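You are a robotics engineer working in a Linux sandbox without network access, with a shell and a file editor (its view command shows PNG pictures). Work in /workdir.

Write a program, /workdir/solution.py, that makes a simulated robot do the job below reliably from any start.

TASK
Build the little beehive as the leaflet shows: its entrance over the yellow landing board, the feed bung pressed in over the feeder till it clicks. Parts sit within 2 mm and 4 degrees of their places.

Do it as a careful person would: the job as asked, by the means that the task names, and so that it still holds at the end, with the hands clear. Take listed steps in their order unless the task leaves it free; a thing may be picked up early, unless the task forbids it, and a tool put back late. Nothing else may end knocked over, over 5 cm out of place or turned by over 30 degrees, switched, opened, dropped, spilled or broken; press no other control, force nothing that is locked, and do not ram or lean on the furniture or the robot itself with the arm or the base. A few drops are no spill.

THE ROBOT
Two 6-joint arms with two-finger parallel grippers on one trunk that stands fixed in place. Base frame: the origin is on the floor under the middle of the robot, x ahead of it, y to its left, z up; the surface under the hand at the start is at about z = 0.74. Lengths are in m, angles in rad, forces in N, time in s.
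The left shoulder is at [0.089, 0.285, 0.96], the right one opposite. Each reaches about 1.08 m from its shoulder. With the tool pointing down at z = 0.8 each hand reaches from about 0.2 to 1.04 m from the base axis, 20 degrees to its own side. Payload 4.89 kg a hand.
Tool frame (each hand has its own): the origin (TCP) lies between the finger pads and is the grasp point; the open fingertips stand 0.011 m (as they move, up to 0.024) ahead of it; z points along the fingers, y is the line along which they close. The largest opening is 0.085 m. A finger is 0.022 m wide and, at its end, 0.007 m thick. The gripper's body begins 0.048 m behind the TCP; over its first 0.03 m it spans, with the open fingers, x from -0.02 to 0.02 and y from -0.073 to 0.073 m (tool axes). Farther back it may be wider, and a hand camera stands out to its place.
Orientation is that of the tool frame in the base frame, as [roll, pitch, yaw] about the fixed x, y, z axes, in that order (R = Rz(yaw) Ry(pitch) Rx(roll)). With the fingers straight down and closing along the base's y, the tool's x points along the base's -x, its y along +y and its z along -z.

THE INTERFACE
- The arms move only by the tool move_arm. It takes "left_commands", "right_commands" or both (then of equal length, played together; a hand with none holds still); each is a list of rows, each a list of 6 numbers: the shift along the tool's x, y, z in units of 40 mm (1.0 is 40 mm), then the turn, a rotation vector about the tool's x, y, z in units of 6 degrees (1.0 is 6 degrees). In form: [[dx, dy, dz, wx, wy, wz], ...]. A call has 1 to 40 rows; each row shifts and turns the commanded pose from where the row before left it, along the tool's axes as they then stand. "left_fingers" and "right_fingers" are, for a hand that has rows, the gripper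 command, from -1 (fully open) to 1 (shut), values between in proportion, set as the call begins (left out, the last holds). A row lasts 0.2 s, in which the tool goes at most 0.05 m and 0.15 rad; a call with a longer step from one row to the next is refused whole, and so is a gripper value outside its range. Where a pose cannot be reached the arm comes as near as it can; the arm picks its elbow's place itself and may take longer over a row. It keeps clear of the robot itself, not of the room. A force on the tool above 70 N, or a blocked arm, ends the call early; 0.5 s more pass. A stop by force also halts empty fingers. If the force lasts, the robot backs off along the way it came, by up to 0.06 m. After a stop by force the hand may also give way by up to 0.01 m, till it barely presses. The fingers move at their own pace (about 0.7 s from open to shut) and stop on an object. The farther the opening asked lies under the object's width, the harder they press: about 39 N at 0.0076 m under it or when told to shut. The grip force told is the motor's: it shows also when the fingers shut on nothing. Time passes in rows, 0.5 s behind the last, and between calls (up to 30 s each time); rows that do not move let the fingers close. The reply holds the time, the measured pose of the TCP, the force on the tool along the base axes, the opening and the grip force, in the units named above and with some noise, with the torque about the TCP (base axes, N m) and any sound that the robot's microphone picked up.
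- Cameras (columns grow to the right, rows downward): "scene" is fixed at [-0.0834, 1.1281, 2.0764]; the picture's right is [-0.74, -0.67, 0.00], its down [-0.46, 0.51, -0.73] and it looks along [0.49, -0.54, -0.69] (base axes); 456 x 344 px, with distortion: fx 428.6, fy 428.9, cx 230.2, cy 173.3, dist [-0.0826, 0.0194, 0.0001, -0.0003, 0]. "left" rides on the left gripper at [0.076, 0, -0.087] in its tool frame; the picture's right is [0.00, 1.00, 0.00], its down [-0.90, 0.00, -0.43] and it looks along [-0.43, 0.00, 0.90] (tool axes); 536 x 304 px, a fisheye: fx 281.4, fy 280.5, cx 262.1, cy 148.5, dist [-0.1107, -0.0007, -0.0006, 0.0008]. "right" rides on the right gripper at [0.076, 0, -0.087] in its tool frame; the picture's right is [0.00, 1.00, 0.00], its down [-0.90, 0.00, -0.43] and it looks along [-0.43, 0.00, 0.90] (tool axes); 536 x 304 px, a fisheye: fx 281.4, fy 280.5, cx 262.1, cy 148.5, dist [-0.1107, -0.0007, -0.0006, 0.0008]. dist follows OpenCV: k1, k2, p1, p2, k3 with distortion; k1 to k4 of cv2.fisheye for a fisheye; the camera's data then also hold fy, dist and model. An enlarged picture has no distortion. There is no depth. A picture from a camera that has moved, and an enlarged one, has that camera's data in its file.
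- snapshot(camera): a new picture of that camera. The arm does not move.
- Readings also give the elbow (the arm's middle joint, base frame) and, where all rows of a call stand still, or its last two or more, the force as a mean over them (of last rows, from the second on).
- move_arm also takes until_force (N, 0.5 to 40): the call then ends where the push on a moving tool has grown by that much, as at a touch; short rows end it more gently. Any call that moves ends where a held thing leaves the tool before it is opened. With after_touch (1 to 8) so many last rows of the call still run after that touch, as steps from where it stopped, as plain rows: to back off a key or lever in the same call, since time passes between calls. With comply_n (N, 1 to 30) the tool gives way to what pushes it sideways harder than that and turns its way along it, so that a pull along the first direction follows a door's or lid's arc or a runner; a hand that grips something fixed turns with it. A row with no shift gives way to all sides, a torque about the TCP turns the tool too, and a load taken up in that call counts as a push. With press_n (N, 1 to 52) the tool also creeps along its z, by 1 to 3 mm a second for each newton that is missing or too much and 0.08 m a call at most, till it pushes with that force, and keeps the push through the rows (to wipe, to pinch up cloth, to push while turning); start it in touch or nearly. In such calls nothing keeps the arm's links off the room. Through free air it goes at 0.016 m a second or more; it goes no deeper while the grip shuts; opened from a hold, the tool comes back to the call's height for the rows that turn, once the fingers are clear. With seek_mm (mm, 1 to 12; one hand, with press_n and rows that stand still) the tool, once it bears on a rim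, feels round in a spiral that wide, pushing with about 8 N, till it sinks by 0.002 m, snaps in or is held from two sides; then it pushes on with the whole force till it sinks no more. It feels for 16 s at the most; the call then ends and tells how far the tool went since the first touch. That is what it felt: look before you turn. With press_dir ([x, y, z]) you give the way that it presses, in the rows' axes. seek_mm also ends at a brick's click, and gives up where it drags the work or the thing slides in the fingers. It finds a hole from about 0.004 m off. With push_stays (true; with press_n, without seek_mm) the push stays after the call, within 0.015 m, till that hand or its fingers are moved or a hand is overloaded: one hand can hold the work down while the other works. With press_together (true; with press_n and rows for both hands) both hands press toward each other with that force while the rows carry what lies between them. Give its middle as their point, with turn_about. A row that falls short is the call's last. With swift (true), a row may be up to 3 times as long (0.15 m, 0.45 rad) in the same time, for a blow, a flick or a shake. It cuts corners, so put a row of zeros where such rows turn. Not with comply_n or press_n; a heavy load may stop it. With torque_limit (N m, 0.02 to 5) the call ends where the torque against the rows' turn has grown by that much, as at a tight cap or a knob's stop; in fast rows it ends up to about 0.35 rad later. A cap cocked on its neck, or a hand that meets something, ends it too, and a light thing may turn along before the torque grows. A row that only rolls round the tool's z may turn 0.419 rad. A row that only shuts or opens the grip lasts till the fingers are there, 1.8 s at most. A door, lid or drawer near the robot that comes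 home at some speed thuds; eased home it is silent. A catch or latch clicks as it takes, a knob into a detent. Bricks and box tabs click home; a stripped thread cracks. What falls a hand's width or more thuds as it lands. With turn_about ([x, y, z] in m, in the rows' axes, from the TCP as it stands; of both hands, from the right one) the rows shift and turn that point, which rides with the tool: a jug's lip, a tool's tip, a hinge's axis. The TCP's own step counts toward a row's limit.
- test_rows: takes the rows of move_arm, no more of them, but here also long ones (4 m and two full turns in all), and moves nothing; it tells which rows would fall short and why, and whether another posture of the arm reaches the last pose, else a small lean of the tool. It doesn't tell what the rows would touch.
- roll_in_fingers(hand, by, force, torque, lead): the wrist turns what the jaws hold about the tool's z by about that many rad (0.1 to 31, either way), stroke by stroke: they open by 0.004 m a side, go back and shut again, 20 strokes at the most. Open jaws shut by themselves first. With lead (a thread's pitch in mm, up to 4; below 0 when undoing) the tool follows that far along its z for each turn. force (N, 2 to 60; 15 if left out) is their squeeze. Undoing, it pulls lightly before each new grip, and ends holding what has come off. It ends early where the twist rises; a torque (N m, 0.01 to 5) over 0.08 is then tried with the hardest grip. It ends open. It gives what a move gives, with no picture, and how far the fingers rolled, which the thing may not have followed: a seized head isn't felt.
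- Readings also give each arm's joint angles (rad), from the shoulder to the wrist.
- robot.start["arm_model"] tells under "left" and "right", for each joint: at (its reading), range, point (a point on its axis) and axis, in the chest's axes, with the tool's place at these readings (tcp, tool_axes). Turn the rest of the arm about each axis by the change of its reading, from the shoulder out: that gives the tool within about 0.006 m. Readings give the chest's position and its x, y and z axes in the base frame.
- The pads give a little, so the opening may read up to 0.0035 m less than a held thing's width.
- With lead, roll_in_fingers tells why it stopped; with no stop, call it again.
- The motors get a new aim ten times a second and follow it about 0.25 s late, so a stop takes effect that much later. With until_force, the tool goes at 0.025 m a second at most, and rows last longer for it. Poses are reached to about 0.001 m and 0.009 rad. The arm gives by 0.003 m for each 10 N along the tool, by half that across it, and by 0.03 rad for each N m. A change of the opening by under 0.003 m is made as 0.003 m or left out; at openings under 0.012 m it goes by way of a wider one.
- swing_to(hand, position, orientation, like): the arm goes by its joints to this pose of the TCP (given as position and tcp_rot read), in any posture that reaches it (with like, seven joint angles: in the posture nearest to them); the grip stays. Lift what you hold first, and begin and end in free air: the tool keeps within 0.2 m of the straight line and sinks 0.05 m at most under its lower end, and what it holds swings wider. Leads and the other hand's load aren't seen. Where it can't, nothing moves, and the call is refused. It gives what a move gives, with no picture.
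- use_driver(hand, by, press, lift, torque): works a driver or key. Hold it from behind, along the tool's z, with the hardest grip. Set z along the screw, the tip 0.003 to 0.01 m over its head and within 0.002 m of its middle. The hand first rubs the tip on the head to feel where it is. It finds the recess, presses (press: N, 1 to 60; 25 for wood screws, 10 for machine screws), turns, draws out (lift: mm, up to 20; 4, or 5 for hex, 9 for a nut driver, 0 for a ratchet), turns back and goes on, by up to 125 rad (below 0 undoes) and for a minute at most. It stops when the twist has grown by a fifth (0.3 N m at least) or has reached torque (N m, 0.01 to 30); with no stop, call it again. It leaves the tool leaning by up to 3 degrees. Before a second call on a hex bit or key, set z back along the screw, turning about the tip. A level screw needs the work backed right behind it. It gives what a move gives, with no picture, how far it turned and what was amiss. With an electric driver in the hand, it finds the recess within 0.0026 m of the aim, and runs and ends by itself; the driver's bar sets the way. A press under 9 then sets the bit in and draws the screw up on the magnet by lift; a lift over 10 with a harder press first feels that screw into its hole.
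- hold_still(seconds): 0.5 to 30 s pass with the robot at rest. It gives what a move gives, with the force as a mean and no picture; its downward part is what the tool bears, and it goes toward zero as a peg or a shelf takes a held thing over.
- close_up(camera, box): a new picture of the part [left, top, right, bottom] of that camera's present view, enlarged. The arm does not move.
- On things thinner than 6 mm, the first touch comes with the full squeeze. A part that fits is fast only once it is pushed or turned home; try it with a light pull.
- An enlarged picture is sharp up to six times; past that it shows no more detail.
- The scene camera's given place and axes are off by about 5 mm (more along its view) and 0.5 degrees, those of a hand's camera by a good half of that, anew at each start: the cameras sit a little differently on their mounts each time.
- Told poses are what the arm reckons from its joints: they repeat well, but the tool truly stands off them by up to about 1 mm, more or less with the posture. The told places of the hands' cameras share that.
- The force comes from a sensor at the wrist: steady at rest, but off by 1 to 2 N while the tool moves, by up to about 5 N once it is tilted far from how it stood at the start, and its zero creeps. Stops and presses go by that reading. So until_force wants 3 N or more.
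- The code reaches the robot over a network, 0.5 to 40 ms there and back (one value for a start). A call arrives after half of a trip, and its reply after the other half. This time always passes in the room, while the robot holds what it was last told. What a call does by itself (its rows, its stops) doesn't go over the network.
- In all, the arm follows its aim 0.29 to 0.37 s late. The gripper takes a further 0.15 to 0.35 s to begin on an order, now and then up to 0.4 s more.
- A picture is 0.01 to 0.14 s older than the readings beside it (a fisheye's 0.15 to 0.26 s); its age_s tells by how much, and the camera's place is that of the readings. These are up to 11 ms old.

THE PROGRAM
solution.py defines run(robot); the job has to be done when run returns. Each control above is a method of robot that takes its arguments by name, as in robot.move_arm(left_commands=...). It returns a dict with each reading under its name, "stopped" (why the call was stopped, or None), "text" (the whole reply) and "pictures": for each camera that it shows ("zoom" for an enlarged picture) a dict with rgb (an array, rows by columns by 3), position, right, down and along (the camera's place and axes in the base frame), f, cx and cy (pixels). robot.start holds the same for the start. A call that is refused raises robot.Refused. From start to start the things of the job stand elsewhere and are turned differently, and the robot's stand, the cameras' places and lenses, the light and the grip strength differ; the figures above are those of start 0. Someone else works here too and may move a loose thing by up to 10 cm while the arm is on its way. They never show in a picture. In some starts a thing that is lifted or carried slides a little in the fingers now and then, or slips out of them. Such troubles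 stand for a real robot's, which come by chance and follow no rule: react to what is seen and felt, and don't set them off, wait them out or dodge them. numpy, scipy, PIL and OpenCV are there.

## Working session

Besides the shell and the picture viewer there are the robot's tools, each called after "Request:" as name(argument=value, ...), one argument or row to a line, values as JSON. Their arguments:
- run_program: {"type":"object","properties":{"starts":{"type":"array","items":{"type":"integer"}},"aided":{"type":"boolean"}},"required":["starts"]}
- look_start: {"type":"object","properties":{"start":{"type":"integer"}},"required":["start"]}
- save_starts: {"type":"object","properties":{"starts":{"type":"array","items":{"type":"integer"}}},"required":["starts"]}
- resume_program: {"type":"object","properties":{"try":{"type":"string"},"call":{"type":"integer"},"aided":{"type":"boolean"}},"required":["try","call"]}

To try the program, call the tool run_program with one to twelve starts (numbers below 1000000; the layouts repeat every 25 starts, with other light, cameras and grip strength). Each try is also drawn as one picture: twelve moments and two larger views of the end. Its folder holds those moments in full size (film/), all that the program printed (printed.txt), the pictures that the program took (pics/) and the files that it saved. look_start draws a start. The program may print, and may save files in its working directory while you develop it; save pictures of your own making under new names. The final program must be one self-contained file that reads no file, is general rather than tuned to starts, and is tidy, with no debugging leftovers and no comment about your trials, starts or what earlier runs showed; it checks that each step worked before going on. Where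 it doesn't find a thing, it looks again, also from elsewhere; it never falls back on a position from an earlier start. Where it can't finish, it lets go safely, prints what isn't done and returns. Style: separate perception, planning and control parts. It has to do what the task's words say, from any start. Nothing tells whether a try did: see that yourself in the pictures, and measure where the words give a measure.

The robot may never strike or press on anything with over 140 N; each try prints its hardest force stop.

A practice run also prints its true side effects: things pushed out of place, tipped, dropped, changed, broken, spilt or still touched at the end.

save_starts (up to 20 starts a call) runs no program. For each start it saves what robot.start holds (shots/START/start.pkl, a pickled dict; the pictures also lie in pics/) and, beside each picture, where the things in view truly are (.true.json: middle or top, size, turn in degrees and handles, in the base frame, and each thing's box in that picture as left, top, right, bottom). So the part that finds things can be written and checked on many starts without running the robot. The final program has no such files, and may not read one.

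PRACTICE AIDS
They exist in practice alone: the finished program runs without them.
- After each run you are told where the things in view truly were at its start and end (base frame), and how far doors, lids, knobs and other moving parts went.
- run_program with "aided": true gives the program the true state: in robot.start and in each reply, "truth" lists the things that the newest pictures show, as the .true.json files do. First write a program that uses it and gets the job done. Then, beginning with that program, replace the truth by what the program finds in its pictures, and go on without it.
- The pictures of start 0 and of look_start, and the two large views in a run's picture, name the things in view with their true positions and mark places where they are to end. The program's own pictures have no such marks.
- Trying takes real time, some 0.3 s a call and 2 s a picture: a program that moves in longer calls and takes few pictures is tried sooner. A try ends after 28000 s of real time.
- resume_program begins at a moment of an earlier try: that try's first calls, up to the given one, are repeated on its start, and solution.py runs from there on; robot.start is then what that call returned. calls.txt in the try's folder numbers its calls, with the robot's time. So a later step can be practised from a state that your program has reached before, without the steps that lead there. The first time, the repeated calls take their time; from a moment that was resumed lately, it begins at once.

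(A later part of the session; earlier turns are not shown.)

```bash
cd /workdir; cat src/41_planner.py src/50_arms.py
```

```text
WRIST_HOUSING = Shape([(-55, 55, -55, 55, -55, 55, "hand")])
HIVE_SPACE = Shape([(-97, 97, -67, 67, 0, 160, "wood"), (-91.5, -7.5, -105, -67, 0, 100, "wood")])
# Where the hands work on the hive. The first point is the entrance slide's, which is held upright and high.
WORK_POINTS = np.array([(-49.5, -90, 0), (-62, 0, 0), (65, 0, 0), (0, 61, 0), (0, -61, 0)]) * MM
PARKED = {hand: pose([0.48, SIDE[hand] * 0.36, 1.08], TOOL_DOWN) for hand in HANDS}
LET_GO = 4 * MM
LIFT_OFF = 25 * MM


@dataclasses.dataclass
class Move:
    """Taking a thing with a hand and a grip, and letting go of it `drop` above the goal."""
    hand: str
    grip: Grip
    goal: np.ndarray
    cost: float = 0.0
    drop: float = 0.0


class Planner:
    """Chooses grips, places and paths that the arms reach and that touch nothing in the scene."""

    def __init__(self, scene):
        self.scene = scene
        self.site = None
        self.immovable = []

    def clearance(self, shape, place, without=None, enough=0.05):
        """How far the shape is from all things but one. Below 0 also where it comes near the wall."""
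        if apply(place, shape.corners)[:, 1].min() < self.scene.wall_y:
            return -1.0
        return min(gap(other.shape, other.pose, shape, place, enough) for other in self.scene.known if other is not without)

    def hand_clearance(self, hand, tool, opening, without=None):
        """How far the hand and its wrist are from everything. Below 0 also near the other hand's parking place."""
        shape = hand_shape(opening)
        if gap(hand_shape(WIDEST), PARKED[other_hand(hand)], shape, tool) < 0.035:
            return -1.0
        housings = [self.clearance(WRIST_HOUSING, pose(point)) for point in arm_posture(hand, tool)[3]]
        return min(self.clearance(shape, tool, without), *housings)

    def access(self, hand, thing, place, grip, opening, rise=LIFT_OFF):
        """The cost of holding the thing at the place: of reaching it, and of moving straight up from there."""
        tool = place @ grip.tool
        cost = max(strain(hand, tool), strain(hand, shifted(tool, rise * UP)), strain(hand, backed(tool, 0.08)))
        shut, opened = hand_shape(grip.width), hand_shape(opening)
        if (cost == np.inf or min(height_over_table(shape, tool) for shape in (shut, opened)) < 1.5 * MM
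                or gap(thing.shape, place, opened, tool) < 0 or gap(thing.shape, place, shut, tool) < -MM):
            return np.inf
        least = np.inf
        checks = [(backed(tool, d), opening) for d in (0, 0.015, 0.035, 0.07)]
        for check, width in checks + [(tool, grip.width), (shifted(tool, rise * UP), grip.width)]:
            least = min(least, self.hand_clearance(hand, check, width, thing))
            if least < 0.8 * MM:
                return np.inf
        return cost + 2 * max(0, 1 - least / (8 * MM))

    def pickups(self, thing, balanced=True):
        """The hands and grips that can take the thing where it is, with their costs."""
        options = [(grip.cost + self.access(hand, thing, thing.pose, grip, grip.opening, LIFT_OFF if balanced else 0), hand, grip)
                   for hand in HANDS for grip in thing.kind.grips if grip.balanced or not balanced]
        return sorted((option for option in options if option[0] < np.inf), key=lambda option: option[0])

    def put_down(self, hand, thing, grip, goals, step=None):
        """The best way to put the thing, held in the grip, at one of the goals; None if there is none."""
        depth, most = (step.depth * MM + 0.01, step.drop * MM) if step else (LIFT_OFF, 0)
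        for drop in np.arange(0, most + 1e-6, MM):
            costs = [self.access(hand, thing, shifted(goal, drop * UP), grip, grip.width + LET_GO, depth - drop)
                     + 0.2 * turn_between(thing.pose, goal) for goal in goals]
            if min(costs) < np.inf:
                return Move(hand, grip, goals[int(np.argmin(costs))], min(costs) + 100 * drop, drop)
        return None

    def transfer(self, thing, goals, step=None, pickups=None):
        """The best way for one hand to bring the thing to one of the goals; None if there is none."""
        best = None
        for cost, hand, grip in self.pickups(thing) if pickups is None else pickups:
            if best and cost >= best.cost:
                break
            move = self.put_down(hand, thing, grip, goals, step)
            if move and (not best or cost + move.cost < best.cost):
                best = dataclasses.replace(move, cost=cost + move.cost)
        return best

    def route(self, hand, start, end, opening, load=None, in_hand=None):
        """Waypoints of a low, clear path from start to end; None if there is none."""
        def is_clear(a, b, margin):
            for tool in [a] + glide(hand, a, b, 0.02, 0.1):
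                if strain(hand, tool) == np.inf or self.hand_clearance(hand, tool, opening, load) < margin:
                    return False
                if load and min(self.clearance(load.shape, tool @ in_hand, load),
                                height_over_table(load.shape, tool @ in_hand)) < margin:
                    return False
            return True

        def above(tool):
            for rise in (0, 0.02, 0.045, 0.075, 0.11, 0.15, 0.2):
                for pull in (0, 0.02, 0.04, 0.07, 0.1):
                    top = shifted(tool, rise * UP + pull * inward(hand, tool[:3, 3]))
                    if strain(hand, top) < np.inf and (pull == 0 or is_clear(tool, top, 2 * MM)):
                        yield rise, top
                        break

        def beside(tool):
            for heading, length in itertools.product(np.arange(-105, 106, 15) * DEG, (0.08, 0.16)):
                aside = shifted(tool, length * rot_z(heading) @ inward(hand, tool[:3, 3]))
                if is_clear(tool, aside, 4 * MM):
                    yield length, aside

        def join(firsts, lasts, margin):
            firsts, lasts = ([(cost, tool) for cost, tool in ends if is_clear(tool, tool, margin)] for ends in (firsts, lasts))
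            for (_, a), (_, b) in sorted(itertools.product(firsts, lasts), key=lambda pair: pair[0][0] + pair[1][0])[:60]:
                middle = blend(a, b, 0.5)
                for via in ([], [shifted(middle, 0.08 * inward(hand, middle[:3, 3]))]):
                    if all(is_clear(p, q, margin) for p, q in zip([a] + via, via + [b])):
                        return [a] + via + [b, end]
            return None

        over_start, over_end = list(above(start)), list(above(end))
        for margin in (15 * MM, 6 * MM) if load else (40 * MM, 15 * MM, 6 * MM):
            way = join(over_start, over_end, margin)
            if way:
                return way
        return join(over_start, beside(end), 6 * MM) or join(beside(start), over_end, 6 * MM)

    def viewpoint(self, hand, thing, tool, opening):
        """A pose behind the tool pose from which the hand's camera has the thing in view."""
        far = backed(tool, 0.08 + 0.4 * thing.shape.radius)
        fine = strain(hand, far) < np.inf and self.hand_clearance(hand, far, opening) > 10 * MM
        return far if fine else backed(tool, 0.08)

    def side_view(self, hand, thing, viewpoint, opening):
        """A pose beside the viewpoint from which little of the thing is hidden; None if there is none."""
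        points, options = apply(thing.pose, thing.shape.edges[0][::5]), []
        for aside, back in itertools.product((0.09, -0.09), (0.0, 0.04)):
            tool = viewpoint @ pose([0, aside, -back])
            if strain(hand, tool) < np.inf and self.hand_clearance(hand, tool, opening) > 20 * MM:
                eye = (tool @ CAMERA_IN_TOOL)[:3, 3]
                hidden = [other.shape.hides(*(apply(inverse(other.pose), p) for p in (points, eye)))
                          for other in self.scene.known if other is not thing]
                options.append((np.any(hidden, axis=0).mean() + back + 0.05 * strain(hand, tool), tool))
        return min(options, key=lambda option: option[0])[1] if options else None

    def press_pose(self, hand, point):
        """The easiest pose in which shut fingers touch the point from above; None if there is none."""
        options = []
        for tilt, yaw in itertools.product((0, 15 * DEG), np.arange(0, 360, 30) * DEG):
            tool = pose(point, rot(tilt * np.cross(inward(hand, point), -UP)) @ rot_z(yaw) @ TOOL_DOWN)
            tool = backed(tool, fingertip_ahead(0))
            tool[2, 3] += point[2] - TABLE_Z - height_over_table(hand_shape(0), tool)
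            options.append((max(strain(hand, shifted(tool, rise * UP)) for rise in (0, 0.04)) + 10 * tilt + 0.1 * abs(wrap(yaw)), tool))
        cost, tool = min(options, key=lambda option: option[0])
        return tool if cost < np.inf else None

    def choose_site(self):
        """Where to build: a place that both arms reach easily and from which little has to be cleared."""
        floor = self.scene.of(HIVE_FLOOR)[0]
        places = [flat_pose(x, y, yaw * DEG) for x in np.arange(0.68, 0.87, 0.02) for y in np.arange(-0.14, 0.17, 0.02)
                  for yaw in range(0, 360, 15)]
        options = []
        for place in [floor.pose] + places:
            reach = np.max([np.linalg.norm((apply(place, WORK_POINTS) - arm_base(hand))[:, :2], axis=1) for hand in HANDS], axis=0)
            if reach.max() < 0.9 and (place is floor.pose or self.scene.on_table(FLOOR, place, 5 * MM)):
                cost = (max(0, reach.max() - 0.83) / 0.05) ** 2 + (max(0, reach[0] - 0.85) / 0.025) ** 2
                cost += -2 if place is floor.pose else 0.3 * turn_between(place, floor.pose)
                options.append((cost + self._crowding(place, floor), place))
        pickups, best = self.pickups(floor), (np.inf, None)
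        for cost, place in sorted(options, key=lambda option: option[0])[:60]:
            if cost < best[0] and place is not floor.pose:
                cost += min([c + strain(hand, place @ grip.tool) for c, hand, grip in pickups], default=np.inf) / 2
            best = min(best, (cost, place), key=lambda option: option[0])
        return best[1]

    def _crowding(self, site, floor):
        cost = 0.0
        for other in self.scene.known:
            apart = gap(other.shape, other.pose, HIVE_SPACE, site) if other is not floor else 1.0
            if apart >= self.room_needed(other):
                cost += 0.7 * max(0, 1 - apart / 0.05)
            elif not other.loose or other.kind in (WAX_FRAME, DIVISION_BOARD) or other in self.immovable:
                return np.inf
            else:
                cost += 3 if other.kind in (MESH_SCREEN, FONDANT_FEEDER) else 6
        return cost

    @staticmethod
    def room_needed(thing):
        """How far the thing has to be from the hive, for the hive to be built and the thing to be taken."""
        return 35 * MM if thing.shape.radius < 0.05 else 14 * MM

    def in_the_way(self):
        return [thing for thing in self.scene.known if thing.loose and thing.kind is not HIVE_FLOOR
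                and gap(thing.shape, thing.pose, HIVE_SPACE, self.site) < self.room_needed(thing) - 3 * MM]

    def spots(self, thing, rotation):
        """Free places on the table for the thing, lying turned like this, the handiest first."""
        options, level = [], lying(thing.shape, rotation)
        for x, y in itertools.product(np.arange(0.62, 0.96, 0.025), np.arange(-0.6, 0.61, 0.025)):
            for yaw in np.arange(0, 2 * np.pi / thing.kind.turns - 1e-6, np.pi / 4):
                place = flat_pose(x, y, yaw) @ level
                reach = min(np.linalg.norm((place[:3, 3] - arm_base(hand))[:2]) for hand in HANDS)
                options.append((2 * distance(place, thing.pose) + (max(0, reach - 0.8) / 0.05) ** 2 + 0.1 * abs(wrap(yaw)), place))
        for room in (40 * MM, 20 * MM):
            for _, place in sorted(options, key=lambda option: option[0]):
                if (self.scene.on_table(thing.shape, place, 10 * MM) and self.clearance(thing.shape, place, thing, room) > room
                        and (self.site is None or gap(thing.shape, place, HIVE_SPACE, self.site) > room + 15 * MM)):
                    yield place

    def set_aside(self, thing, then=None):
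        """A move that puts the thing on a free spot at which `then` holds; None if there is none."""
        pickups = self.pickups(thing)
        for spot in itertools.islice(self.spots(thing, thing.pose[:3, :3]), 150 if pickups else 0):
            move = self.transfer(thing, [spot], pickups=pickups)
            if move and self._holds_at(thing, spot, then or (lambda: self.pickups(thing))):
                return move
        return None

    def way_down(self, hand, thing, grip, origin):
        """A move that puts a held thing back where it came from, or else on a free spot; None if there is none."""
        back = [origin] if height_over_table(thing.shape, origin) < 2 * MM and self.clearance(thing.shape, origin, thing) > 2 * MM else []
        spots = [itertools.islice(self.spots(thing, rest[:3, :3]), 60) for rest in thing.kind.rests]
        return next(filter(None, (self.put_down(hand, thing, grip, [spot]) for spot in itertools.chain(back, *spots))), None)

    @staticmethod
    def _holds_at(thing, place, condition):
        origin, thing.pose = thing.pose, place
        try:
            return bool(condition())
        finally:
            thing.pose = origin

    def drag(self, thing):
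        """A straight pull over the table that brings a far thing to where it can be lifted; None if there is none."""
        best = None
        pickups = self.pickups(thing, balanced=False)
        for side, heading in itertools.product(HANDS, np.arange(-60, 61, 15) * DEG):
            way = rot_z(heading) @ inward(side, thing.pose[:3, 3])
            least = min(8 * MM, self.clearance(thing.shape, thing.pose, thing) - MM)
            for length in np.arange(0.02, 0.21, 0.02):
                goal = shifted(thing.pose, length * way)
                if self.clearance(thing.shape, goal, thing) < least:
                    break
                lifting = self._lifting_cost(thing, goal) + 8 * length
                for cost, hand, grip in pickups[:4]:
                    if cost / 2 + lifting < (best.cost if best else np.inf):
                        if self.access(hand, thing, goal, grip, grip.opening, 0) < np.inf:
                            best = Move(hand, grip, goal, cost / 2 + lifting)
        return best

    def _lifting_cost(self, thing, place):
        return min(grip.cost + strain(hand, shifted(place @ grip.tool, 0.05 * UP))
                   for hand in HANDS for grip in thing.kind.grips if grip.balanced)

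    def hand_over(self, thing, goals, step):
        """Two moves that meet in the air: one hand takes the thing, the other takes it over and puts it
        at a goal. None if there are none."""
        takings = self.pickups(thing)
        placings = [self.put_down(hand, thing, grip, goals, step) for hand in HANDS for grip in thing.kind.grips if grip.balanced]
        pairs = [(cost + second.cost + second.grip.cost, hand, grip, second)
                 for cost, hand, grip in takings for second in placings if second and second.hand != hand]
        best = (np.inf, None)
        for cost, hand, grip, second in sorted(pairs, key=lambda pair: pair[0]):
            if cost >= best[0]:
                break
            if gap(hand_shape(grip.opening), grip.tool, hand_shape(second.grip.opening), second.grip.tool) > 5 * MM:
                effort, place = self.meeting_place(hand, grip, second.grip, thing)
                if cost + effort < best[0]:
                    best = (cost + effort, (Move(hand, grip, place, cost + effort), second))
        return best[1]

    def meeting_place(self, giver, given, taken, thing):
        """The easiest pose of the thing at which both hands hold it, and its cost."""
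        a, b = given.tool[:3, 2], taken.tool[:3, 2]
        if abs(a @ b) > 0.8:
            return np.inf, None
        down, across = unit(a + b), unit(a - b)
        own = np.c_[np.cross(across, down), across, down]
        toward = np.array([0, -SIDE[giver], 0])
        facing = np.c_[np.cross(toward, -UP), toward, -UP] @ own.T
        options = []
        for height, yaw, pitch in itertools.product((0.2, 0.28), (0, -20, 20), (0, -20)):
            rotation = rot_z(yaw * DEG) @ rot_y(pitch * DEG) @ facing
            place = pose(np.array([0.66, 0, TABLE_Z + height]) - rotation @ thing.shape.centre, rotation)
            cost = height + 0.005 * (abs(yaw) + abs(pitch))
            for hand, grip in ((giver, given), (other_hand(giver), taken)):
                for tool in (place @ grip.tool, backed(place @ grip.tool, 0.08)):
                    cost += strain(hand, tool) / 4 if self.hand_clearance(hand, tool, grip.opening, thing) > 0.02 else np.inf
            options.append((cost, place))
        return min(options, key=lambda option: option[0])


# ======================================================================================
# Control: the arms
# ======================================================================================


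def rows_through(poses):
    steps = [inverse(a) @ b for a, b in zip(poses, poses[1:])]
    return [np.r_[s[:3, 3] / 0.04, rot_vector(s[:3, :3]) / (6 * DEG)].tolist() for s in steps]


class Arms:
    """The robot's calls in terms of poses."""

    def __init__(self, robot):
        self.robot, self.state = robot, robot.start
        self.cameras = {hand: Camera() for hand in HANDS}
        self.aim = {hand: self.tool(hand) for hand in HANDS}
        self.settled = True
        self.clicks = 0

    def tool(self, hand):
        return pose(self.state[hand + "_position"], Rotation.from_euler("xyz", self.state[hand + "_tcp_rot"]).as_matrix())

    def opening(self, hand):
        return self.state[hand + "_opening"]

    def force(self, hand):
        return np.array(self.state[hand + "_force"])

    def follow(self, paths, widths=None, **options):
        """Plays a list of poses for each hand in paths. Returns why it was stopped, or None."""
        count = max(map(len, paths.values()))
        paths = {hand: poses + poses[-1:] * (count - len(poses)) for hand, poses in paths.items()}
        options.update({hand + "_fingers": float(np.clip(1 - 2 * width / WIDEST, -1, 1))
                        for hand, width in (widths or {}).items()})
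        for first in range(0, count, 40):
            chunk = {hand: [self.aim[hand]] + poses[first:first + 40] for hand, poses in paths.items()}
            self.state = self.robot.move_arm(**{hand + "_commands": rows_through(poses)
                                                for hand, poses in chunk.items()}, **options)
            self.settled = False
            self.clicks += any(sound in str(self.state.get("heard")) for sound in ("snap", "click"))
            dbg_call(self, chunk, options) #DEBUG
            for hand, poses in chunk.items():
                self._update_aim(hand, poses)
            if self.state["stopped"]:
                break
        return self.state["stopped"]

    def _update_aim(self, hand, poses):
        """Keeps track of the commanded pose, from which the next rows count."""
        tool, aim = self.tool(hand), poses[-1]
        if self.state["stopped"]:
            passed = [blend(a, b, s) for a, b in zip(poses, poses[1:]) for s in np.linspace(0, 1, 21)]
            aim = min(passed, key=lambda p: distance(p, tool) + 0.05 * turn_between(p, tool))
        pressing = np.linalg.norm(self.force(hand)) > 7
        if not pressing and (distance(aim, tool) > 2 * MM or turn_between(aim, tool) > 0.014):
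            aim = tool
        self.aim[hand] = aim

    def move(self, hand, *targets, step=0.04, width=None, **options):
        """Goes through the targets on straight lines."""
        poses = [self.aim[hand]]
        for target in targets:
            if len(poses) == 1 or distance(poses[-1], target) + turn_between(poses[-1], target) > 1e-6:
                poses += poses[1:][-1:] + glide(hand, poses[-1], target, step, min(0.12, max(4 * step, 0.03)))
        return self.follow({hand: poses[1:]}, None if width is None else {hand: width}, **options)

    def move_both(self, targets, width=None):
        return self.follow({hand: glide(hand, self.aim[hand], target) for hand, target in targets.items()},
                           width and dict.fromkeys(targets, width))

    def set_fingers(self, hand, width):
        self.follow({hand: [self.aim[hand]] * 2}, {hand: width})
        return self.opening(hand)

    def rest(self, seconds=0.5):
        self.state = self.robot.hold_still(seconds=seconds)
        self.settled = True

    def picture(self, hand, points=None):
        """A picture from the hand's camera, enlarged to the points if there are any."""
        if not self.settled:
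            self.rest()
        blank = self._view(hand, self.robot.start["pictures"][hand])
        rows, columns = blank.rgb.shape[:2]
        low, high = np.zeros(2), np.array([columns, rows])
        if points is not None:
            pixels = blank.project(points)
            low = np.clip(pixels.min(0) - 6, 0, high - 60)
            high = np.clip(pixels.max(0) + 6, low + 60, high)
        if high[0] - low[0] > rows:
            picture = self.robot.snapshot(camera=hand)["pictures"][hand]
        else:
            picture = self.robot.close_up(camera=hand, box=[int(v) for v in np.r_[low, high]])["pictures"]["zoom"]
        return self._view(hand, picture)

    def _view(self, hand, picture):
        return View(picture, self.cameras[hand], hand, self.tool(hand), self.opening(hand))
```

```bash
cd /workdir; cat src/51_skills.py
```

```text
# ======================================================================================
# Control: looking, taking and putting
# ======================================================================================

AS_GRIPPED = leeway_of((2, 0.7, 0.1), (0.05, 0.05, 0.3))
GRIPPED_ASIDE = leeway_of((9, 2, 0.1), (0.05, 0.05, 2))
FIRM_IN_HAND = leeway_of((0.5, 0.5, 0.05), (0.8, 0.3, 0.3))
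LOOSE_IN_HAND = leeway_of((4, 1, 4), (1, 4, 0.5))
SLID_IN_HAND = leeway_of((14, 1.5, 12), (1.5, 18, 1))
HOVER = 10 * MM
SEARCH_OFFSETS = MM * np.array([(0, 0), (0, 0), (1.3, 0), (-1.3, 0), (0, 1.3), (0, -1.3),
                                (1.6, 1.6), (-1.6, -1.6), (1.6, -1.6), (-1.6, 1.6)])


class Mishap(Exception):
    """Something went wrong that a new look and a new try may mend. `lost` is a thing to look for then."""

    def __init__(self, text, lost=None):
        super().__init__(text)
        self.lost = lost


@dataclasses.dataclass
class Hold:
    """A thing in a hand: its pose in the tool's frame, the opening it gave, and where it came from.
    `bias` leads from the pose that a single picture suggests to the true one."""
    thing: Thing
    grip: Grip
    in_hand: np.ndarray
    opening: float
    origin: np.ndarray
    bias: np.ndarray = dataclasses.field(default_factory=lambda: np.eye(4))


def looking_at(target, length, heading, tilt):
    """The tool pose at which the hand's camera looks at the target from that far, tilted from straight down."""
    axes = rot_z(heading) @ rot_y(-tilt) @ TOOL_DOWN @ rot_z(90 * DEG)
    return pose(np.asarray(target) - length * axes[:, 2], axes) @ inverse(CAMERA_IN_TOOL)


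def survey_stations(number):
    """Poses of both hands from which they see the whole table, some of them turned, as calibrating needs.
    Each number gives somewhat different ones."""
    ahead, aside, lower = np.array([(0, 0, 0), (0.04, 0.05, 0.04), (-0.04, -0.04, 0.03)])[number % 3]
    stations = [{hand: pose([x + ahead, y + aside, 1.08 - lower], rot_y(-tilt * DEG) @ TOOL_DOWN) for hand, y in zip(HANDS, ys)}
                for x, tilt, *ys in ((0.65, 0, 0.44, -0.12), (0.65, 0, 0.14, -0.36), (0.85, 6, 0.14, -0.38), (0.85, 6, 0.44, -0.12))]
    return stations + [{hand: looking_at([0.76 + ahead, SIDE[hand] * 0.25 + aside, 0.8], 0.3, heading * DEG, 15 * DEG)
                        for hand in HANDS} for heading in (85, -85)]


class Skills:
    """Single actions, each of which checks its own outcome and raises Mishap where that is wrong."""

    def __init__(self, arms, scene, planner):
        self.arms, self.scene, self.planner = arms, scene, planner
        self.holds = {}
        self.surveys = itertools.count()

    # ---- moving about

    def move(self, hand, *targets, **options):
        """Moves on straight lines and keeps track of what the hand holds."""
        stopped = self.arms.move(hand, *targets, **options)
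        hold = self.holds.get(hand)
        if hold:
            hold.thing.pose = self.arms.tool(hand) @ hold.in_hand
            if self.arms.opening(hand) < hold.opening - min(0.6 * hold.opening, 4 * MM):
                hold.thing.pose = self.holds.pop(hand).origin
                self.arms.move(hand, shifted(self.arms.aim[hand], 0.03 * UP), width=hold.grip.opening)
                raise Mishap(f"the {hold.thing.kind.name} slipped out of the fingers", hold.thing)
        return stopped

    def travel(self, hand, tool, width=None):
        """Goes to the tool pose on a clear path."""
        hold = self.holds.get(hand)
        opening = max(self.arms.opening(hand), width or 0)
        way = self.planner.route(hand, self.arms.aim[hand], tool, opening, hold and hold.thing, hold and hold.in_hand)
        if way is None:
            raise Mishap(f"there is no clear path for the {hand} hand")
        stopped = self.move(hand, *way, step=0.025 if hold else 0.04, width=width)
        if stopped or distance(self.arms.tool(hand), tool) > 6 * MM:
            raise Mishap(f"the {hand} hand fell short ({stopped})")

    def park(self, hand):
        if distance(self.arms.aim[hand], PARKED[hand]) > 0.01:
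            self.travel(hand, PARKED[hand])

    def steered(self, hand, tool):
        """The pose to command so that the tool, which stands a little off its command, gets to this one."""
        return tool @ inverse(self.arms.tool(hand)) @ self.arms.aim[hand]

    # ---- looking

    def look(self, hand, points=None):
        return self.scene.veil([self.arms.picture(hand, points)])

    def survey(self):
        """Pictures of the whole table. Both hands have to be empty and high up."""
        views = []
        for station in survey_stations(next(self.surveys)):
            self.arms.move_both(station, WIDEST)
            views += [self.arms.picture(hand) for hand in HANDS]
        self.arms.move_both(PARKED)
        return views

    def look_over(self, hand, thing, tool, opening):
        """Measures a resting thing from the side and from behind the tool pose."""
        self.park(other_hand(hand))
        behind, views = self.planner.viewpoint(hand, thing, tool, opening), []
        for station in (self.planner.side_view(hand, thing, behind, opening), behind):
            if station is not None:
                self.travel(hand, station, opening)
                views = self.look(hand) + views
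        if not self.scene.update(thing, views, 0 if thing.built else 0.12):
            raise Mishap(f"the {thing.kind.name} is not where it was", thing)

    def fit_held(self, hand, start, views, leeway):
        tool = self.arms.tool(hand)
        pads = apply(tool, [0, 0, fingertip_ahead(self.holds[hand].grip.width) - 6 * MM])
        return fit_pose(self.holds[hand].thing.shape, start, views, leeway, pads, tool[:3, :3])

    def sight_grasped(self, hand):
        """Measures the thing just gripped, which still stands where it stood. Tells whether it is there."""
        hold, thing = self.holds[hand], self.holds[hand].thing
        views = self.look(hand, apply(thing.pose, thing.shape.corners * 1.2))
        if tilt_of(thing.pose) > 2 * DEG:
            return self.sight_held(hand, views)
        tool = self.arms.tool(hand)
        closing = unit(tool[:3, 1] * [1, 1, 0])
        level = np.c_[np.cross(closing, UP), closing, UP]
        quality, place = plainest(thing.shape, [fit_pose(thing.shape, tool @ hold.in_hand, views, leeway, tool[:3, 3], level)
                                                for leeway in (AS_GRIPPED, GRIPPED_ASIDE)], views)
        dbg_fit('grasped', thing, place, views, quality, tool, hold) #DEBUG
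        hold.in_hand, thing.pose = inverse(tool) @ place, place
        hold.bias = hold.in_hand @ inverse(self.fit_held(hand, place, views, LOOSE_IN_HAND)) @ tool
        dbg('    bias', (apply(hold.bias, [0, 0, 0.02]) / MM - [0, 0, 20]).round(1), (rot_vector(hold.bias[:3, :3]) / DEG).round(1)) #DEBUG
        return quality > FAIR_MATCH

    def sight_held(self, hand, views):
        """Measures how the held thing sits in the fingers now. Tells whether it was seen there."""
        hold, tool = self.holds[hand], self.arms.tool(hand)
        expected = tool @ inverse(hold.bias) @ hold.in_hand
        fits = [self.fit_held(hand, expected, views, leeway) for leeway in (FIRM_IN_HAND, LOOSE_IN_HAND, SLID_IN_HAND)]
        fits[2] = self.fit_held(hand, fits[2], views, LOOSE_IN_HAND)
        quality, place = plainest(hold.thing.shape, fits, views)
        tag = 'held' + ''.join(' %.2f%s' % (match(hold.thing.shape, f, views), '*' * (f is place)) for f in fits) #DEBUG
        place = tool @ hold.bias @ inverse(tool) @ place
        dbg_fit(tag, hold.thing, place, views, quality, tool, hold) #DEBUG
        if quality > POOR_MATCH:
            hold.in_hand, hold.thing.pose = inverse(tool) @ place, place
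        return quality > POOR_MATCH

    def inspect(self, hand, thing):
        """Checks that a thing just built in still shows at its seat now that the fingers are off it."""
        views = self.look(hand)
        place = fit_resting(thing.kind, thing.shape, thing.pose, views, STANDING_NEAR)
        quality = match(thing.shape, place, views)
        dbg_fit('inspect', thing, place, views, quality, self.scene.of(HIVE_FLOOR)[0].pose) #DEBUG
        if quality < POOR_MATCH:
            raise Mishap(f"the {thing.kind.name} doesn't show at its seat", thing)

    # ---- taking and letting go

    def take(self, thing, move):
        """Looks at the thing from close by and takes it."""
        hand, grip, expected = move.hand, move.grip, thing.pose
        self.look_over(hand, thing, thing.pose @ grip.tool, grip.opening)
        if distance(thing.pose, expected) > 15 * MM or turn_between(thing.pose, expected) > 12 * DEG:
            raise Mishap(f"the {thing.kind.name} has moved")
        if self.planner.access(hand, thing, thing.pose, grip, grip.opening, 0) == np.inf:
            raise Mishap(f"the {thing.kind.name} needs another grip")
        self.grasp(hand, thing, grip)
        if not self.sight_grasped(hand):
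            self.let_go(hand, grip.opening)
            raise Mishap(f"the {thing.kind.name} doesn't sit in the fingers as it should", thing)

    def grasp(self, hand, thing, grip):
        tool = thing.pose @ grip.tool
        self.move(hand, backed(tool, 0.045))
        if self.move(hand, backed(tool, -5 * MM * grip.shallow), step=0.004, until_force=4 if grip.shallow else 6):
            short = (inverse(self.arms.tool(hand)) @ tool)[2, 3]
            self.move(hand, backed(self.arms.tool(hand), 0.5 * MM if short < 2.5 * MM else 0.06))
            if short >= 2.5 * MM:
                raise Mishap(f"the fingers met something on their way to the {thing.kind.name}")
        opening = self.arms.set_fingers(hand, 0)
        if not max(grip.width - 4.5 * MM, 1.5 * MM) < opening < grip.width + 2.5 * MM:
            self.let_go(hand, grip.opening)
            raise Mishap(f"the fingers missed the {thing.kind.name}")
        slack = inverse(self.arms.tool(hand)) @ tool
        left_by_pads = pose(slack[:3, 3] * [1, 0, 1], rot_y(rot_vector(slack[:3, :3])[1]))
        self.holds[hand] = Hold(thing, grip, left_by_pads @ inverse(grip.tool), opening, thing.pose)

    def let_go(self, hand, width):
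        self.holds.pop(hand, None)
        self.arms.set_fingers(hand, max(width, 13 * MM))
        self.move(hand, backed(self.arms.aim[hand], 0.03), step=0.01)
        self.move(hand, backed(self.arms.aim[hand], 0.05))

    def lift(self, hand):
        hold = self.holds[hand]
        if self.move(hand, shifted(self.arms.aim[hand], LIFT_OFF * UP), step=0.004, until_force=15):
            self.lower(hand, hold.origin, 3)
            self.let_go(hand, hold.grip.opening)
            raise Mishap(f"the {hold.thing.kind.name} is stuck", hold.thing)

    def drag(self, hand, goal):
        hold = self.holds[hand]
        way = (goal - hold.thing.pose)[:3, 3] + 0.7 * MM * UP
        self.move(hand, shifted(self.arms.aim[hand], way), step=0.005, until_force=15)
        self.let_go(hand, hold.grip.opening)
        hold.thing.pose[2, 3] = goal[2, 3]

    def pass_over(self, first, second):
        """Hands the held thing over to the other hand."""
        giver, taker, hold = first.hand, second.hand, self.holds[first.hand]
        thing = hold.thing
        self.travel(giver, self.tool_for(giver, first.goal))
        self.sight_held(giver, self.look(giver, apply(thing.pose, thing.shape.corners * 1.3)))
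        self.travel(taker, backed(thing.pose @ second.grip.tool, 0.07), second.grip.opening)
        views = self.look(taker, apply(thing.pose, thing.shape.corners * 1.3))
        views[0].hidden.append((hand_shape(hold.opening), self.arms.tool(giver)))
        place = fit_pose(thing.shape, thing.pose, views, leeway_of((5, 5, 2), (3, 3, 3)), axes=self.arms.tool(taker)[:3, :3])
        dbg_fit('taker', thing, place, views, match(thing.shape, place, views)) #DEBUG
        if match(thing.shape, place, views) > POOR_MATCH:
            thing.pose = place
        self.grasp(taker, thing, second.grip)
        self.let_go(giver, first.grip.opening + 8 * MM)
        self.park(giver)

    # ---- putting

    def tool_for(self, hand, place):
        return place @ inverse(self.holds[hand].in_hand)

    def lower(self, hand, goal, force, beyond=5 * MM, step=3 * MM):
        """Lowers the held thing straight down until it bears with that force, or is `beyond` the goal.
        Returns how far over the goal it is then, and whether it bears."""
        thing = self.holds[hand].thing

        def over():
            return (apply(thing.pose, thing.shape.centre) - apply(goal, thing.shape.centre))[2]

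        weight = 10 * thing.kind.mass
        bears = self.move(hand, shifted(self.arms.aim[hand], -(over() + beyond) * UP), step=step, until_force=force + weight)
        return over(), bool(bears)

    def sink(self, hand, goal, depth, beyond, seated):
        """Lowers the held thing into an opening `depth` deep, most gently past the rim.
        Returns how far over the goal it stops."""
        if depth > 12 * MM:
            over, bears = self.lower(hand, goal, 3, 3 * MM - depth, MM)
            if bears:
                return over
        over, bears = self.lower(hand, goal, 5, beyond)
        if bears and seated < over < depth - 4 * MM:
            over, _ = self.lower(hand, goal, 11, beyond)
        return over

    def set_down(self, hand, goal):
        """Stands the held thing on the table and lets go."""
        hold = self.holds[hand]
        self.travel(hand, self.tool_for(hand, shifted(goal, LIFT_OFF * UP)))
        self.sight_held(hand, self.look(hand))
        self.move(hand, self.steered(hand, self.tool_for(hand, shifted(goal, 0.8 * LIFT_OFF * UP))), step=0.01)
        self.lower(hand, goal, 3, 8 * MM)
        self.let_go(hand, hold.grip.opening)
        hold.thing.pose = goal

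    def put_back(self, hand):
        """Makes the hand free: what it holds goes back to the rack or onto the table."""
        hold = self.holds[hand]
        self.park(other_hand(hand))
        if hold.thing.kind in (WAX_FRAME, DIVISION_BOARD) and self.put_in_rack(hand):
            return
        move = self.planner.way_down(hand, hold.thing, hold.grip, hold.origin)
        if move is None:
            raise Mishap(f"there is no place to put the {hold.thing.kind.name} down")
        self.set_down(hand, move.goal)

    def put_in_rack(self, hand):
        """Stands the held thing where it stood in the rack. Tells whether it went in."""
        hold, rack = self.holds[hand], self.scene.of(FRAME_RACK)[0]
        if not stands_in(rack, hold.thing.shape, hold.origin):
            return False
        self.travel(hand, self.tool_for(hand, shifted(hold.origin, 0.03 * UP)))
        for aside in (0, 2, -2, 4, -4):
            self.sight_held(hand, self.look(hand))
            goal = shifted(hold.origin, aside * MM * rack.pose[:3, 0])
            self.line_up(hand, goal, np.array([24, 19]) * MM)
            if self.lower(hand, goal, 5)[0] < 9 * MM:
                self.let_go(hand, hold.grip.opening)
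                hold.thing.pose = goal
                return True
            self.move(hand, shifted(self.arms.aim[hand], 12 * MM * UP), step=0.005)
        return False

    def line_up(self, hand, place, heights):
        """Brings the held thing over the place, through these heights, so that its foot is exactly over it."""
        self.move(hand, self.steered(hand, self.tool_for(hand, shifted(place, heights[0] * UP))), step=0.01)
        for height in heights[1:]:
            off = (shifted(place, height * UP) - self.holds[hand].thing.pose)[:3, 3]
            self.move(hand, shifted(self.arms.aim[hand], off), step=0.004)

    def sight_over_seat(self, hand, step, host, goal):
        """Measures the held thing and its host in one picture, so that the camera's errors cancel."""
        thing = self.holds[hand].thing
        around = [apply(place, thing.shape.corners * 1.2) for place in (thing.pose, goal)]
        views = self.look(hand, np.vstack(around + [apply(host.pose, host.shape.corners * 0.5)]))
        if not self.sight_held(hand, views):
            raise Mishap(f"the {thing.kind.name} doesn't sit in the fingers as it should")
        if not step.covers and not self.scene.update(host, views):
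            raise Mishap(f"the {host.kind.name} is not where it was", host)

    def fit_in(self, move, step, host):
        """Brings the held thing over its seat in the host and lowers it in. Returns the seat's pose."""
        hand, depth = move.hand, step.depth * MM
        seat = inverse(host.pose) @ move.goal
        hover = (depth + HOVER) * UP + host.pose[:3, :3] @ np.multiply(step.stand_off, MM)
        seated = depth / 2 if step.clicks else np.clip(depth / 10, 2 * MM, 4 * MM)
        self.travel(hand, self.tool_for(hand, shifted(move.goal, hover + 8 * MM * UP)))
        for offset in SEARCH_OFFSETS:
            self.move(hand, self.tool_for(hand, shifted(host.pose @ seat, hover)), step=0.01)
            self.sight_over_seat(hand, step, host, host.pose @ seat)
            goal = host.pose @ seat
            self.line_up(hand, shifted(goal, host.pose[:3, :2] @ offset), depth + np.array([7, 4.5, 2.5]) * MM)
            over = self.sink(hand, shifted(goal, move.drop * UP), depth - move.drop, 0 if move.drop else 5 * MM, seated)
            dbg(f'  lowered: over {over / MM:.1f} of {step.depth}, off {((inverse(goal) @ self.holds[hand].thing.pose)[:2, 3] / MM).round(1)} F {self.arms.force(hand)}') #DEBUG
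            if -3.5 * MM < over < seated:
                return goal
            self.move(hand, shifted(self.arms.aim[hand], (depth - over - move.drop + 5 * MM) * UP), step=0.005)
            if over < 0:
                raise Mishap(f"the {step.kind.name} meets nothing at its seat", host)
        raise Mishap(f"the {step.kind.name} doesn't go in", host)

    def press_home(self, hand, thing, force):
        """Presses on the middle of the thing with shut fingers. Returns how far it stands proud of its seat then."""
        tool = self.planner.press_pose(hand, apply(thing.pose, [0, 0, thing.shape.corners[-1, 2]]))
        if tool is None:
            raise Mishap(f"the {thing.kind.name} is out of reach")
        self.park(other_hand(hand))
        self.travel(hand, shifted(tool, 0.03 * UP), 0)
        self.move(hand, shifted(tool, -0.022 * UP), step=0.002, until_force=force)
        proud = (self.arms.tool(hand) - tool)[2, 3]
        dbg(f'  pressed to {proud / MM:.1f}', self.arms.clicks) #DEBUG
        self.move(hand, shifted(tool, 0.02 * UP), backed(shifted(tool, 0.02 * UP), 0.06))
        return proud
```

```bash
cd /workdir; cat src/60_job.py dev/debug.py dev/load.py
```

```text
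# ======================================================================================
# Control: the job
# ======================================================================================

TRIES = 12
EASY_MOVE = 4.0


class Builder:
    """Works through the leaflet. After a mishap it makes the hands free, looks again and plans anew."""

    def __init__(self, robot):
        self.arms, self.scene = Arms(robot), Scene()
        self.planner = Planner(self.scene)
        self.skills = Skills(self.arms, self.scene, self.planner)
        self.placed = {}
        self.clicks_before = 0

    def build(self):
        """Does the whole job, or as much of it as can be done."""
        jobs = [("finding the parts", self.take_stock), ("placing the floor", self.place_floor)]
        jobs += [(f"fitting the {step.kind.name}", functools.partial(self.do_step, step)) for step in STEPS]
        try:
            while jobs:
                self.persist(jobs[0][1])
                del jobs[0]
        except (Mishap, self.arms.robot.Refused) as trouble:
            print(f"Giving up, as {trouble}. Not done:", ", ".join(name for name, _ in jobs))
        else:
            print("The hive is built.")
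        self.withdraw()

    def persist(self, action):
        """Calls the action until it tells that it is done."""
        mishaps = []
        for _ in range(TRIES):
            try:
                self.recover(doubtful=len(mishaps) > 1 and str(mishaps[-1]) == str(mishaps[-2]))
                if action():
                    return
            except Mishap as mishap:
                print("Trying again, as", mishap)
                dbg('MISHAP', mishap, self.arms.state['clock']) #DEBUG
                mishaps.append(mishap)
                if mishap.lost:
                    mishap.lost.lost = True
        raise mishaps[-1] if mishaps else Mishap("too many moves were needed")

    def recover(self, doubtful):
        """Frees the hands and, if something is lost or the scene is in doubt, looks at everything anew."""
        for hand in list(self.skills.holds):
            self.skills.put_back(hand)
        if self.scene.things and (doubtful or any(thing.lost and thing.kind.grips for thing in self.scene.things)):
            for hand in HANDS:
                self.skills.park(hand)
            self.scene.revise(self.skills.survey())
        for thing in self.scene.things:
            if thing.lost and thing.kind.grips:
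                raise Mishap(f"the {thing.kind.name} is not to be seen")

    def withdraw(self):
        """Lets go of what is still held, as gently as can be, and takes the hands out of the way."""
        for hand in HANDS:
            with contextlib.suppress(Mishap, self.arms.robot.Refused):
                if hand in self.skills.holds:
                    self.skills.move(hand, shifted(self.arms.aim[hand], -0.4 * UP), step=0.005, until_force=6)
                    self.skills.let_go(hand, self.skills.holds[hand].grip.opening)
            with contextlib.suppress(Mishap, self.arms.robot.Refused):
                self.skills.park(hand)

    def take_stock(self):
        if not self.scene.take_stock(self.skills.survey()):
            raise Mishap("the rack with the frames is not to be seen")
        dbg_scene(self) #DEBUG
        return True

    def shift(self, thing, move):
        if move is None:
            raise Mishap(f"there is no way to move the {thing.kind.name}")
        dbg(f'shift {thing.kind.name} {move.hand} to {move.goal[:2, 3].round(3)} cost {move.cost:.1f}') #DEBUG
        self.skills.take(thing, move)
        self.skills.lift(move.hand)
        self.skills.set_down(move.hand, move.goal)

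    def pull_nearer(self, thing):
        """Drags a far thing into easy reach. Tells whether there was a way."""
        move = self.planner.drag(thing) if any(not grip.balanced for grip in thing.kind.grips) else None
        if move:
            dbg(f'drag {thing.kind.name} {move.hand} to {move.goal[:2, 3].round(3)} cost {move.cost:.1f}') #DEBUG
            self.skills.take(thing, move)
            self.skills.drag(move.hand, move.goal)
        return bool(move)

    def place_floor(self):
        """Clears a site that both arms reach and stands the floor there. Each call makes one move."""
        floor, planner = self.scene.of(HIVE_FLOOR)[0], self.planner
        pickups = planner.pickups(floor)
        if (not pickups or pickups[0][0] > 0.75 * EASY_MOVE) and self.pull_nearer(floor):
            return False
        if planner.site is None:
            planner.site = planner.choose_site()
            if planner.site is None:
                raise Mishap("there is no room to build")
            dbg('site', planner.site[:2, 3].round(3), round(yaw_of(planner.site) / DEG)) #DEBUG
        blockers = planner.in_the_way()
        for thing in blockers:
            move = planner.set_aside(thing)
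            if move:
                self.shift(thing, move)
                return False
        if blockers:
            planner.immovable, planner.site = planner.immovable + blockers, None
            return False
        if distance(floor.pose, planner.site) > 5 * MM or turn_between(floor.pose, planner.site) > 5 * DEG:
            self.shift(floor, planner.transfer(floor, [planner.site]))
        floor.built = True
        return True

    def do_step(self, step):
        """Builds the step's part in, or makes one move that this needs. Tells whether the step is done."""
        if step not in self.placed or not self.placed[step][0].built:
            thing = next(thing for thing in self.scene.of(step.kind) if thing.loose)
            moves = self.prepare(thing, step)
            if not moves:
                return False
            self.build_in(thing, step, *moves)
        return not step.clicks or self.click_home(*self.placed[step])

    def prepare(self, thing, step):
        """The moves that take the thing and that put it in. None if it had to be moved to a better place first."""
        goals = step.goals(self.scene.of(step.host)[0].pose)
        move = self.planner.transfer(thing, goals, step)
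        if (not move or move.cost > EASY_MOVE) and self.pull_nearer(thing):
            return None
        moves = (move, move) if move else self.planner.hand_over(thing, goals, step)
        if not moves:
            self.shift(thing, self.planner.set_aside(thing, lambda: self.planner.transfer(thing, goals, step)))
        return moves

    def build_in(self, thing, step, taking, putting):
        host, hand = self.scene.of(step.host)[0], putting.hand
        dbg(f'STEP {thing.kind.name} {hand} tilt {180 - tilt_of(putting.goal @ putting.grip.tool) / DEG:.0f} cost {putting.cost:.1f} t={self.arms.state["clock"]}') #DEBUG
        seat = inverse(host.pose) @ putting.goal
        if step.covers:
            self.skills.look_over(hand, host, putting.goal @ putting.grip.tool, WIDEST)
        self.skills.take(thing, taking)
        self.skills.lift(taking.hand)
        if taking is not putting:
            self.skills.pass_over(taking, putting)
        self.clicks_before = self.arms.clicks
        goal = self.skills.fit_in(dataclasses.replace(putting, goal=host.pose @ seat), step, host)
        self.skills.let_go(hand, putting.grip.width + LET_GO)
        thing.pose, thing.built = goal, True
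        self.placed[step] = thing, hand
        self.skills.inspect(hand, thing)

    def click_home(self, thing, hand):
        """Presses the thing until it has clicked and is down in its seat."""
        for force in (34, 40):
            proud = self.skills.press_home(hand, thing, force)
            if self.arms.clicks > self.clicks_before and abs(proud) < 4 * MM:
                return True
        if abs(proud) > 1.5 * MM:
            raise Mishap(f"the {thing.kind.name} doesn't click home", thing)
        return True


def run(robot):
    robot = dbg_start(robot) #DEBUG
    Builder(robot).build()

# ---- debugging (dev builds only)
import os, pickle, time
_D={'n':0,'t0':time.time(),'robot':None,'truth':[],'seen':{}}
def dbg(*a):
    if _D['robot'] is None: return print(*a,flush=True)
    with open('log.txt','a') as f: print(*a,file=f)
class _Proxy:
    def __init__(s,r): s._r=r; s.start=r.start; s.Refused=r.Refused
    def __getattr__(s,n):
        def call(**k):
            o=getattr(s._r,n)(**k)
            if o.get('truth') and n in ('snapshot','close_up'):
                t=o['truth']; _D['truth']=t['things'] if isinstance(t,dict) and 'things' in t else t
            if o.get('heard'): dbg('  SOUND',repr(o['heard']),o.get('clock'))
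            return o
        return call
def dbg_start(robot):
    _D['robot']=robot; return _Proxy(robot)
def _overlay(view,items):
    im=np.ascontiguousarray(np.clip(view.rgb*(110/view.rgb.mean()),0,255).astype(np.uint8))
    k=2 if im.shape[0]<400 else 1
    im=cv2.resize(im,None,fx=k,fy=k,interpolation=cv2.INTER_CUBIC)
    for shape,place in items:
        p,_=shape.outline(apply(inverse(place),view.eye)); p=apply(place,p); p=p[view.sees(p,skip=shape)]
        for q in (view.project(p)+0.5)*k-0.5: cv2.circle(im,(int(q[0]*16),int(q[1]*16)),12,(0,255,0),-1,cv2.LINE_AA,4)
    return im
_NAMES={'floor':'hive floor','body':'hive body','feeder':'fondant feeder','roof':'hive roof','rack':'frame rack'}
def _true_error(thing,place,R):
    try:
        ts=[t for t in _D['truth'] if t['name']==_NAMES.get(thing.kind.name,thing.kind.name)]
        if not ts: return ''
        c=apply(place,thing.shape.centre); t=min(ts,key=lambda t:np.linalg.norm(t['centre']-c))
        return f" | err{(R.T@(c-t['centre'])/MM).round(1)} yaw {wrap(yaw_of(place)-t['yaw']*DEG,2*np.pi/thing.kind.turns)/DEG:.1f} tilt {t.get('tilt')}"
    except Exception as e: return repr(e)
def dbg_fit(tag,thing,place,views,quality,tool=None,hold=None):
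    if _D['robot'] is None: return
    _D['n']+=1; R=np.eye(3) if tool is None else tool[:3,:3]; c=thing.shape.centre
    d=R.T@(apply(place,c)-apply(thing.pose,c))/MM; r=R.T@rot_vector(place[:3,:3]@thing.pose[:3,:3].T)/DEG
    dbg(f"  #{_D['n']} {tag} {thing.kind.name} q{quality:.2f} d{d.round(1)} r{r.round(1)}"+_true_error(thing,place,R))
    cv2.imwrite(f"f{_D['n']:03d}.jpg",_overlay(views[0],[(thing.shape,place)])[:,:,::-1])
    v=views[0]
    pickle.dump(dict(told=v.told,focal=v.focal,middle=v.middle,model=v.model,dist=v.dist,jpg=cv2.imencode('.png',v.rgb)[1],hand=v.hand,tool=v.tool,opening=v.opening,mount=v.source.mount,tone=v.source.table_tone,truth=_D['truth'],
        tag=tag,hold=hold and dict(bias=hold.bias,width=hold.grip.width,in_hand=hold.in_hand),more=[dict(told=w.told,focal=w.focal,middle=w.middle,model=w.model,dist=w.dist,jpg=cv2.imencode('.png',w.rgb)[1],hand=w.hand,tool=w.tool,opening=w.opening) for w in views[1:]],
        kind=thing.kind.name,before=thing.pose,after=place,hidden=[(s.boxes,s.low,s.high,p) for s,p in v.hidden if s is not thing.shape]),open(f"f{_D['n']:03d}.pkl",'wb'))
def dbg_call(arms,chunk,options):
    s=arms.state
    with open('moves.txt','a') as f:
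        for h in chunk: print(s['clock'],h,len(chunk[h])-1,options,s[h+'_position'],'F',s[h+'_force'],s[h+'_ft_torque'],'w',s[h+'_opening'],s[h+'_grasp_force'],(s['stopped'] or '')[:110],s.get('heard') or '',file=f)
def dbg_scene(b):
    dbg('cams',*[np.r_[c.mount[:3,3]/MM,rot_vector(c.mount[:3,:3])/DEG].round(1) for c in b.arms.cameras.values()],len(b.scene.things),f"wall {b.scene.wall_y:.2f} real {time.time()-_D['t0']:.0f}")
_survey=Skills.survey
def _saving_survey(self):
    vs=_survey(self); _D['s']=_D.get('s',0)+1
    pickle.dump(dict(views=[{k:getattr(v,k) for k in 'focal middle model dist rgb hand tool opening'.split()} for v in vs],
        cams={h:(c.mount,c.table_tone) for h,c in self.arms.cameras.items()},things=[(t.kind.name,t.pose,t.built,t.lost) for t in self.scene.things],table=self.scene.table,site=self.planner.site),open(f"survey{_D['s']}.pkl",'wb'))
    return vs
Skills.survey=_saving_survey
import glob, pickle, json, sys, os
_src=''.join(open(f).read() for f in sorted(glob.glob('/workdir/src/*.py'))+['/workdir/dev/debug.py'])
exec(compile(_src,'solution','exec'),globals())
def overlay(view,items,scale=1,col=(0,255,0)):
    im=np.ascontiguousarray(np.clip(view.rgb*(110/view.rgb.mean()),0,255).astype(np.uint8))
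    if scale!=1: im=cv2.resize(im,None,fx=scale,fy=scale,interpolation=cv2.INTER_CUBIC)
    for shape,place in items:
        p,_=shape.outline(apply(inverse(place),view.eye))
        p=apply(place,p); p=p[view.sees(p,skip=shape)]
        for q in (view.project(p)+0.5)*scale-0.5:
            cv2.circle(im,(int(q[0]*16),int(q[1]*16)),12,col,-1,cv2.LINE_AA,4)
    return im
def tile(ims,cols,out='/tmp/a.png'):
    h=max(i.shape[0] for i in ims); w=max(i.shape[1] for i in ims)
    W=np.zeros((h*((len(ims)+cols-1)//cols),w*cols,3),np.uint8)
    for k,i in enumerate(ims): W[(k//cols)*h:(k//cols)*h+i.shape[0],(k%cols)*w:(k%cols)*w+i.shape[1]]=i
    cv2.imwrite(out,W[:,:,::-1])
def getview(run,name,cal=None):
    cal=cal or pickle.load(open(f'/workdir/runs/{run}/cal.pkl','rb'))
    z=pickle.load(open(f'/workdir/runs/{run}/{name}.pkl','rb'))
    c=Camera(); c.mount=cal[z['hand']]; v=View(z,c,z['hand'],pose(z['position'],np.array([z['right'],z['down'],z['along']]).T)@inverse(CAMERA_IN_TOOL),0.085); v.hidden=[]; v.truth=z.get('truth'); v.z=z
    return v,cal.get(name.rsplit('_',1)[0])
def ortho(v,T,axis,val,ra,rb,k=4,tick=10,gain=None):
    ia,ib=[i for i in range(3) if i!=axis]
    A,B=np.meshgrid(np.arange(ra[0],ra[1],1/k),np.arange(rb[1],rb[0],-1/k))
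    P=np.zeros(A.shape+(3,)); P[...,ia]=A; P[...,ib]=B; P[...,axis]=val
    im=cv2.remap(v.rgb,v.project(apply(T,P*MM)).astype(np.float32),None,cv2.INTER_CUBIC)
    im=np.clip(im*(gain or 120/v.rgb.mean()),0,255).astype(np.uint8); o=im.copy()
    for a in range(int(np.ceil(ra[0]/tick))*tick,ra[1],tick):
        x=int((a-ra[0])*k); cv2.line(o,(x,0),(x,9999),(0,255,255),1); 
    for b in range(int(np.ceil(rb[0]/tick))*tick,rb[1],tick):
        y=int((rb[1]-b)*k); cv2.line(o,(0,y),(9999,y),(0,255,255),1)
    im=cv2.addWeighted(im,0.8,o,0.2,0)
    for a in range(int(np.ceil(ra[0]/tick))*tick,ra[1],tick): cv2.putText(im,str(a),(int((a-ra[0])*k)-8,12),0,0.35,(255,255,255),1)
    for b in range(int(np.ceil(rb[0]/tick))*tick,rb[1],tick): cv2.putText(im,str(b),(2,int((rb[1]-b)*k)+4),0,0.35,(255,255,255),1)
    return im
def unraw(d,mounts):
    v=View.__new__(View); v.__dict__.update(d); v.source=mounts[d['hand']]; v._gradients={}; v.told=v.tool@CAMERA_IN_TOOL
    v.hidden=[(hand_shape(v.opening,False),v.tool)] if v.hand else []
    return v
def all_truth(start):
    d={}
    for c in ('scene','left','right'):
        for t in json.load(open(f'/workdir/shots/{start%25}/pics/000_{c}.true.json'))['things']: d[(t['name'],tuple(t['centre']))]=t
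    return list(d.values())
KINDS={k.name:k for k in list(globals().values()) if isinstance(k,Kind)}
class _Boxes(Shape):
    def __init__(s,low,high): s.low,s.high=low,high
def getfit(run,n):
    d=pickle.load(open(glob.glob(f'/workdir/runs/{run}*/f{n:03d}.pkl')[0],'rb'))
    c=Camera(); c.mount=d['mount']; c.table_tone=d['tone']
    if 'jpg' in d: d['rgb']=cv2.imdecode(d['jpg'],1)
    v=View.__new__(View); v.truth=d.get('truth'); v.__dict__.update({k:d[k] for k in 'told focal middle model dist rgb hand tool opening'.split()}); v.source=c; v._gradients={}
    v.hidden=[(_Boxes(l,h),p) for b,l,h,p in d['hidden']]
    return v,KINDS[d['kind']],d['before'],d['after']
def getsurvey(run,n,fresh=False):
    d=pickle.load(open(glob.glob(f'/workdir/runs/{run}*/survey{n}.pkl')[0],'rb'))
    cams={h:Camera() for h in HANDS}
    if not fresh:
        for h in HANDS: cams[h].mount,cams[h].table_tone=d['cams'][h]
    vs=[unraw(x,cams) for x in d['views']]
    sc=Scene(); sc.table=d['table']
    for n_,p,b,l in d['things']:
        t=Thing(KINDS[n_],p); t.built,t.lost=b,l; sc.things.append(t)
    if sc.table is not None: sc.wall_y=sc.table[:,0,1].min()-WALL_BEYOND_TABLE
    return vs,sc
def getviews(run,n):
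    """all the views of a fit, and its record"""
    v,kind,before,after=getfit(run,n)
    d=pickle.load(open(glob.glob(f'/workdir/runs/{run}*/f{n:03d}.pkl')[0],'rb')); vs=[v]
    for m in d.get('more',[]):
        w=View.__new__(View); w.__dict__.update({k:m[k] for k in 'told focal middle model dist hand tool opening'.split()}); w.rgb=cv2.imdecode(m['jpg'],1); w.source=v.source; w._gradients={}
        w.hidden=[(hand_shape(w.opening,False),w.tool)]+v.hidden[1:]; vs.append(w)
    return vs,kind,before,after,d
```

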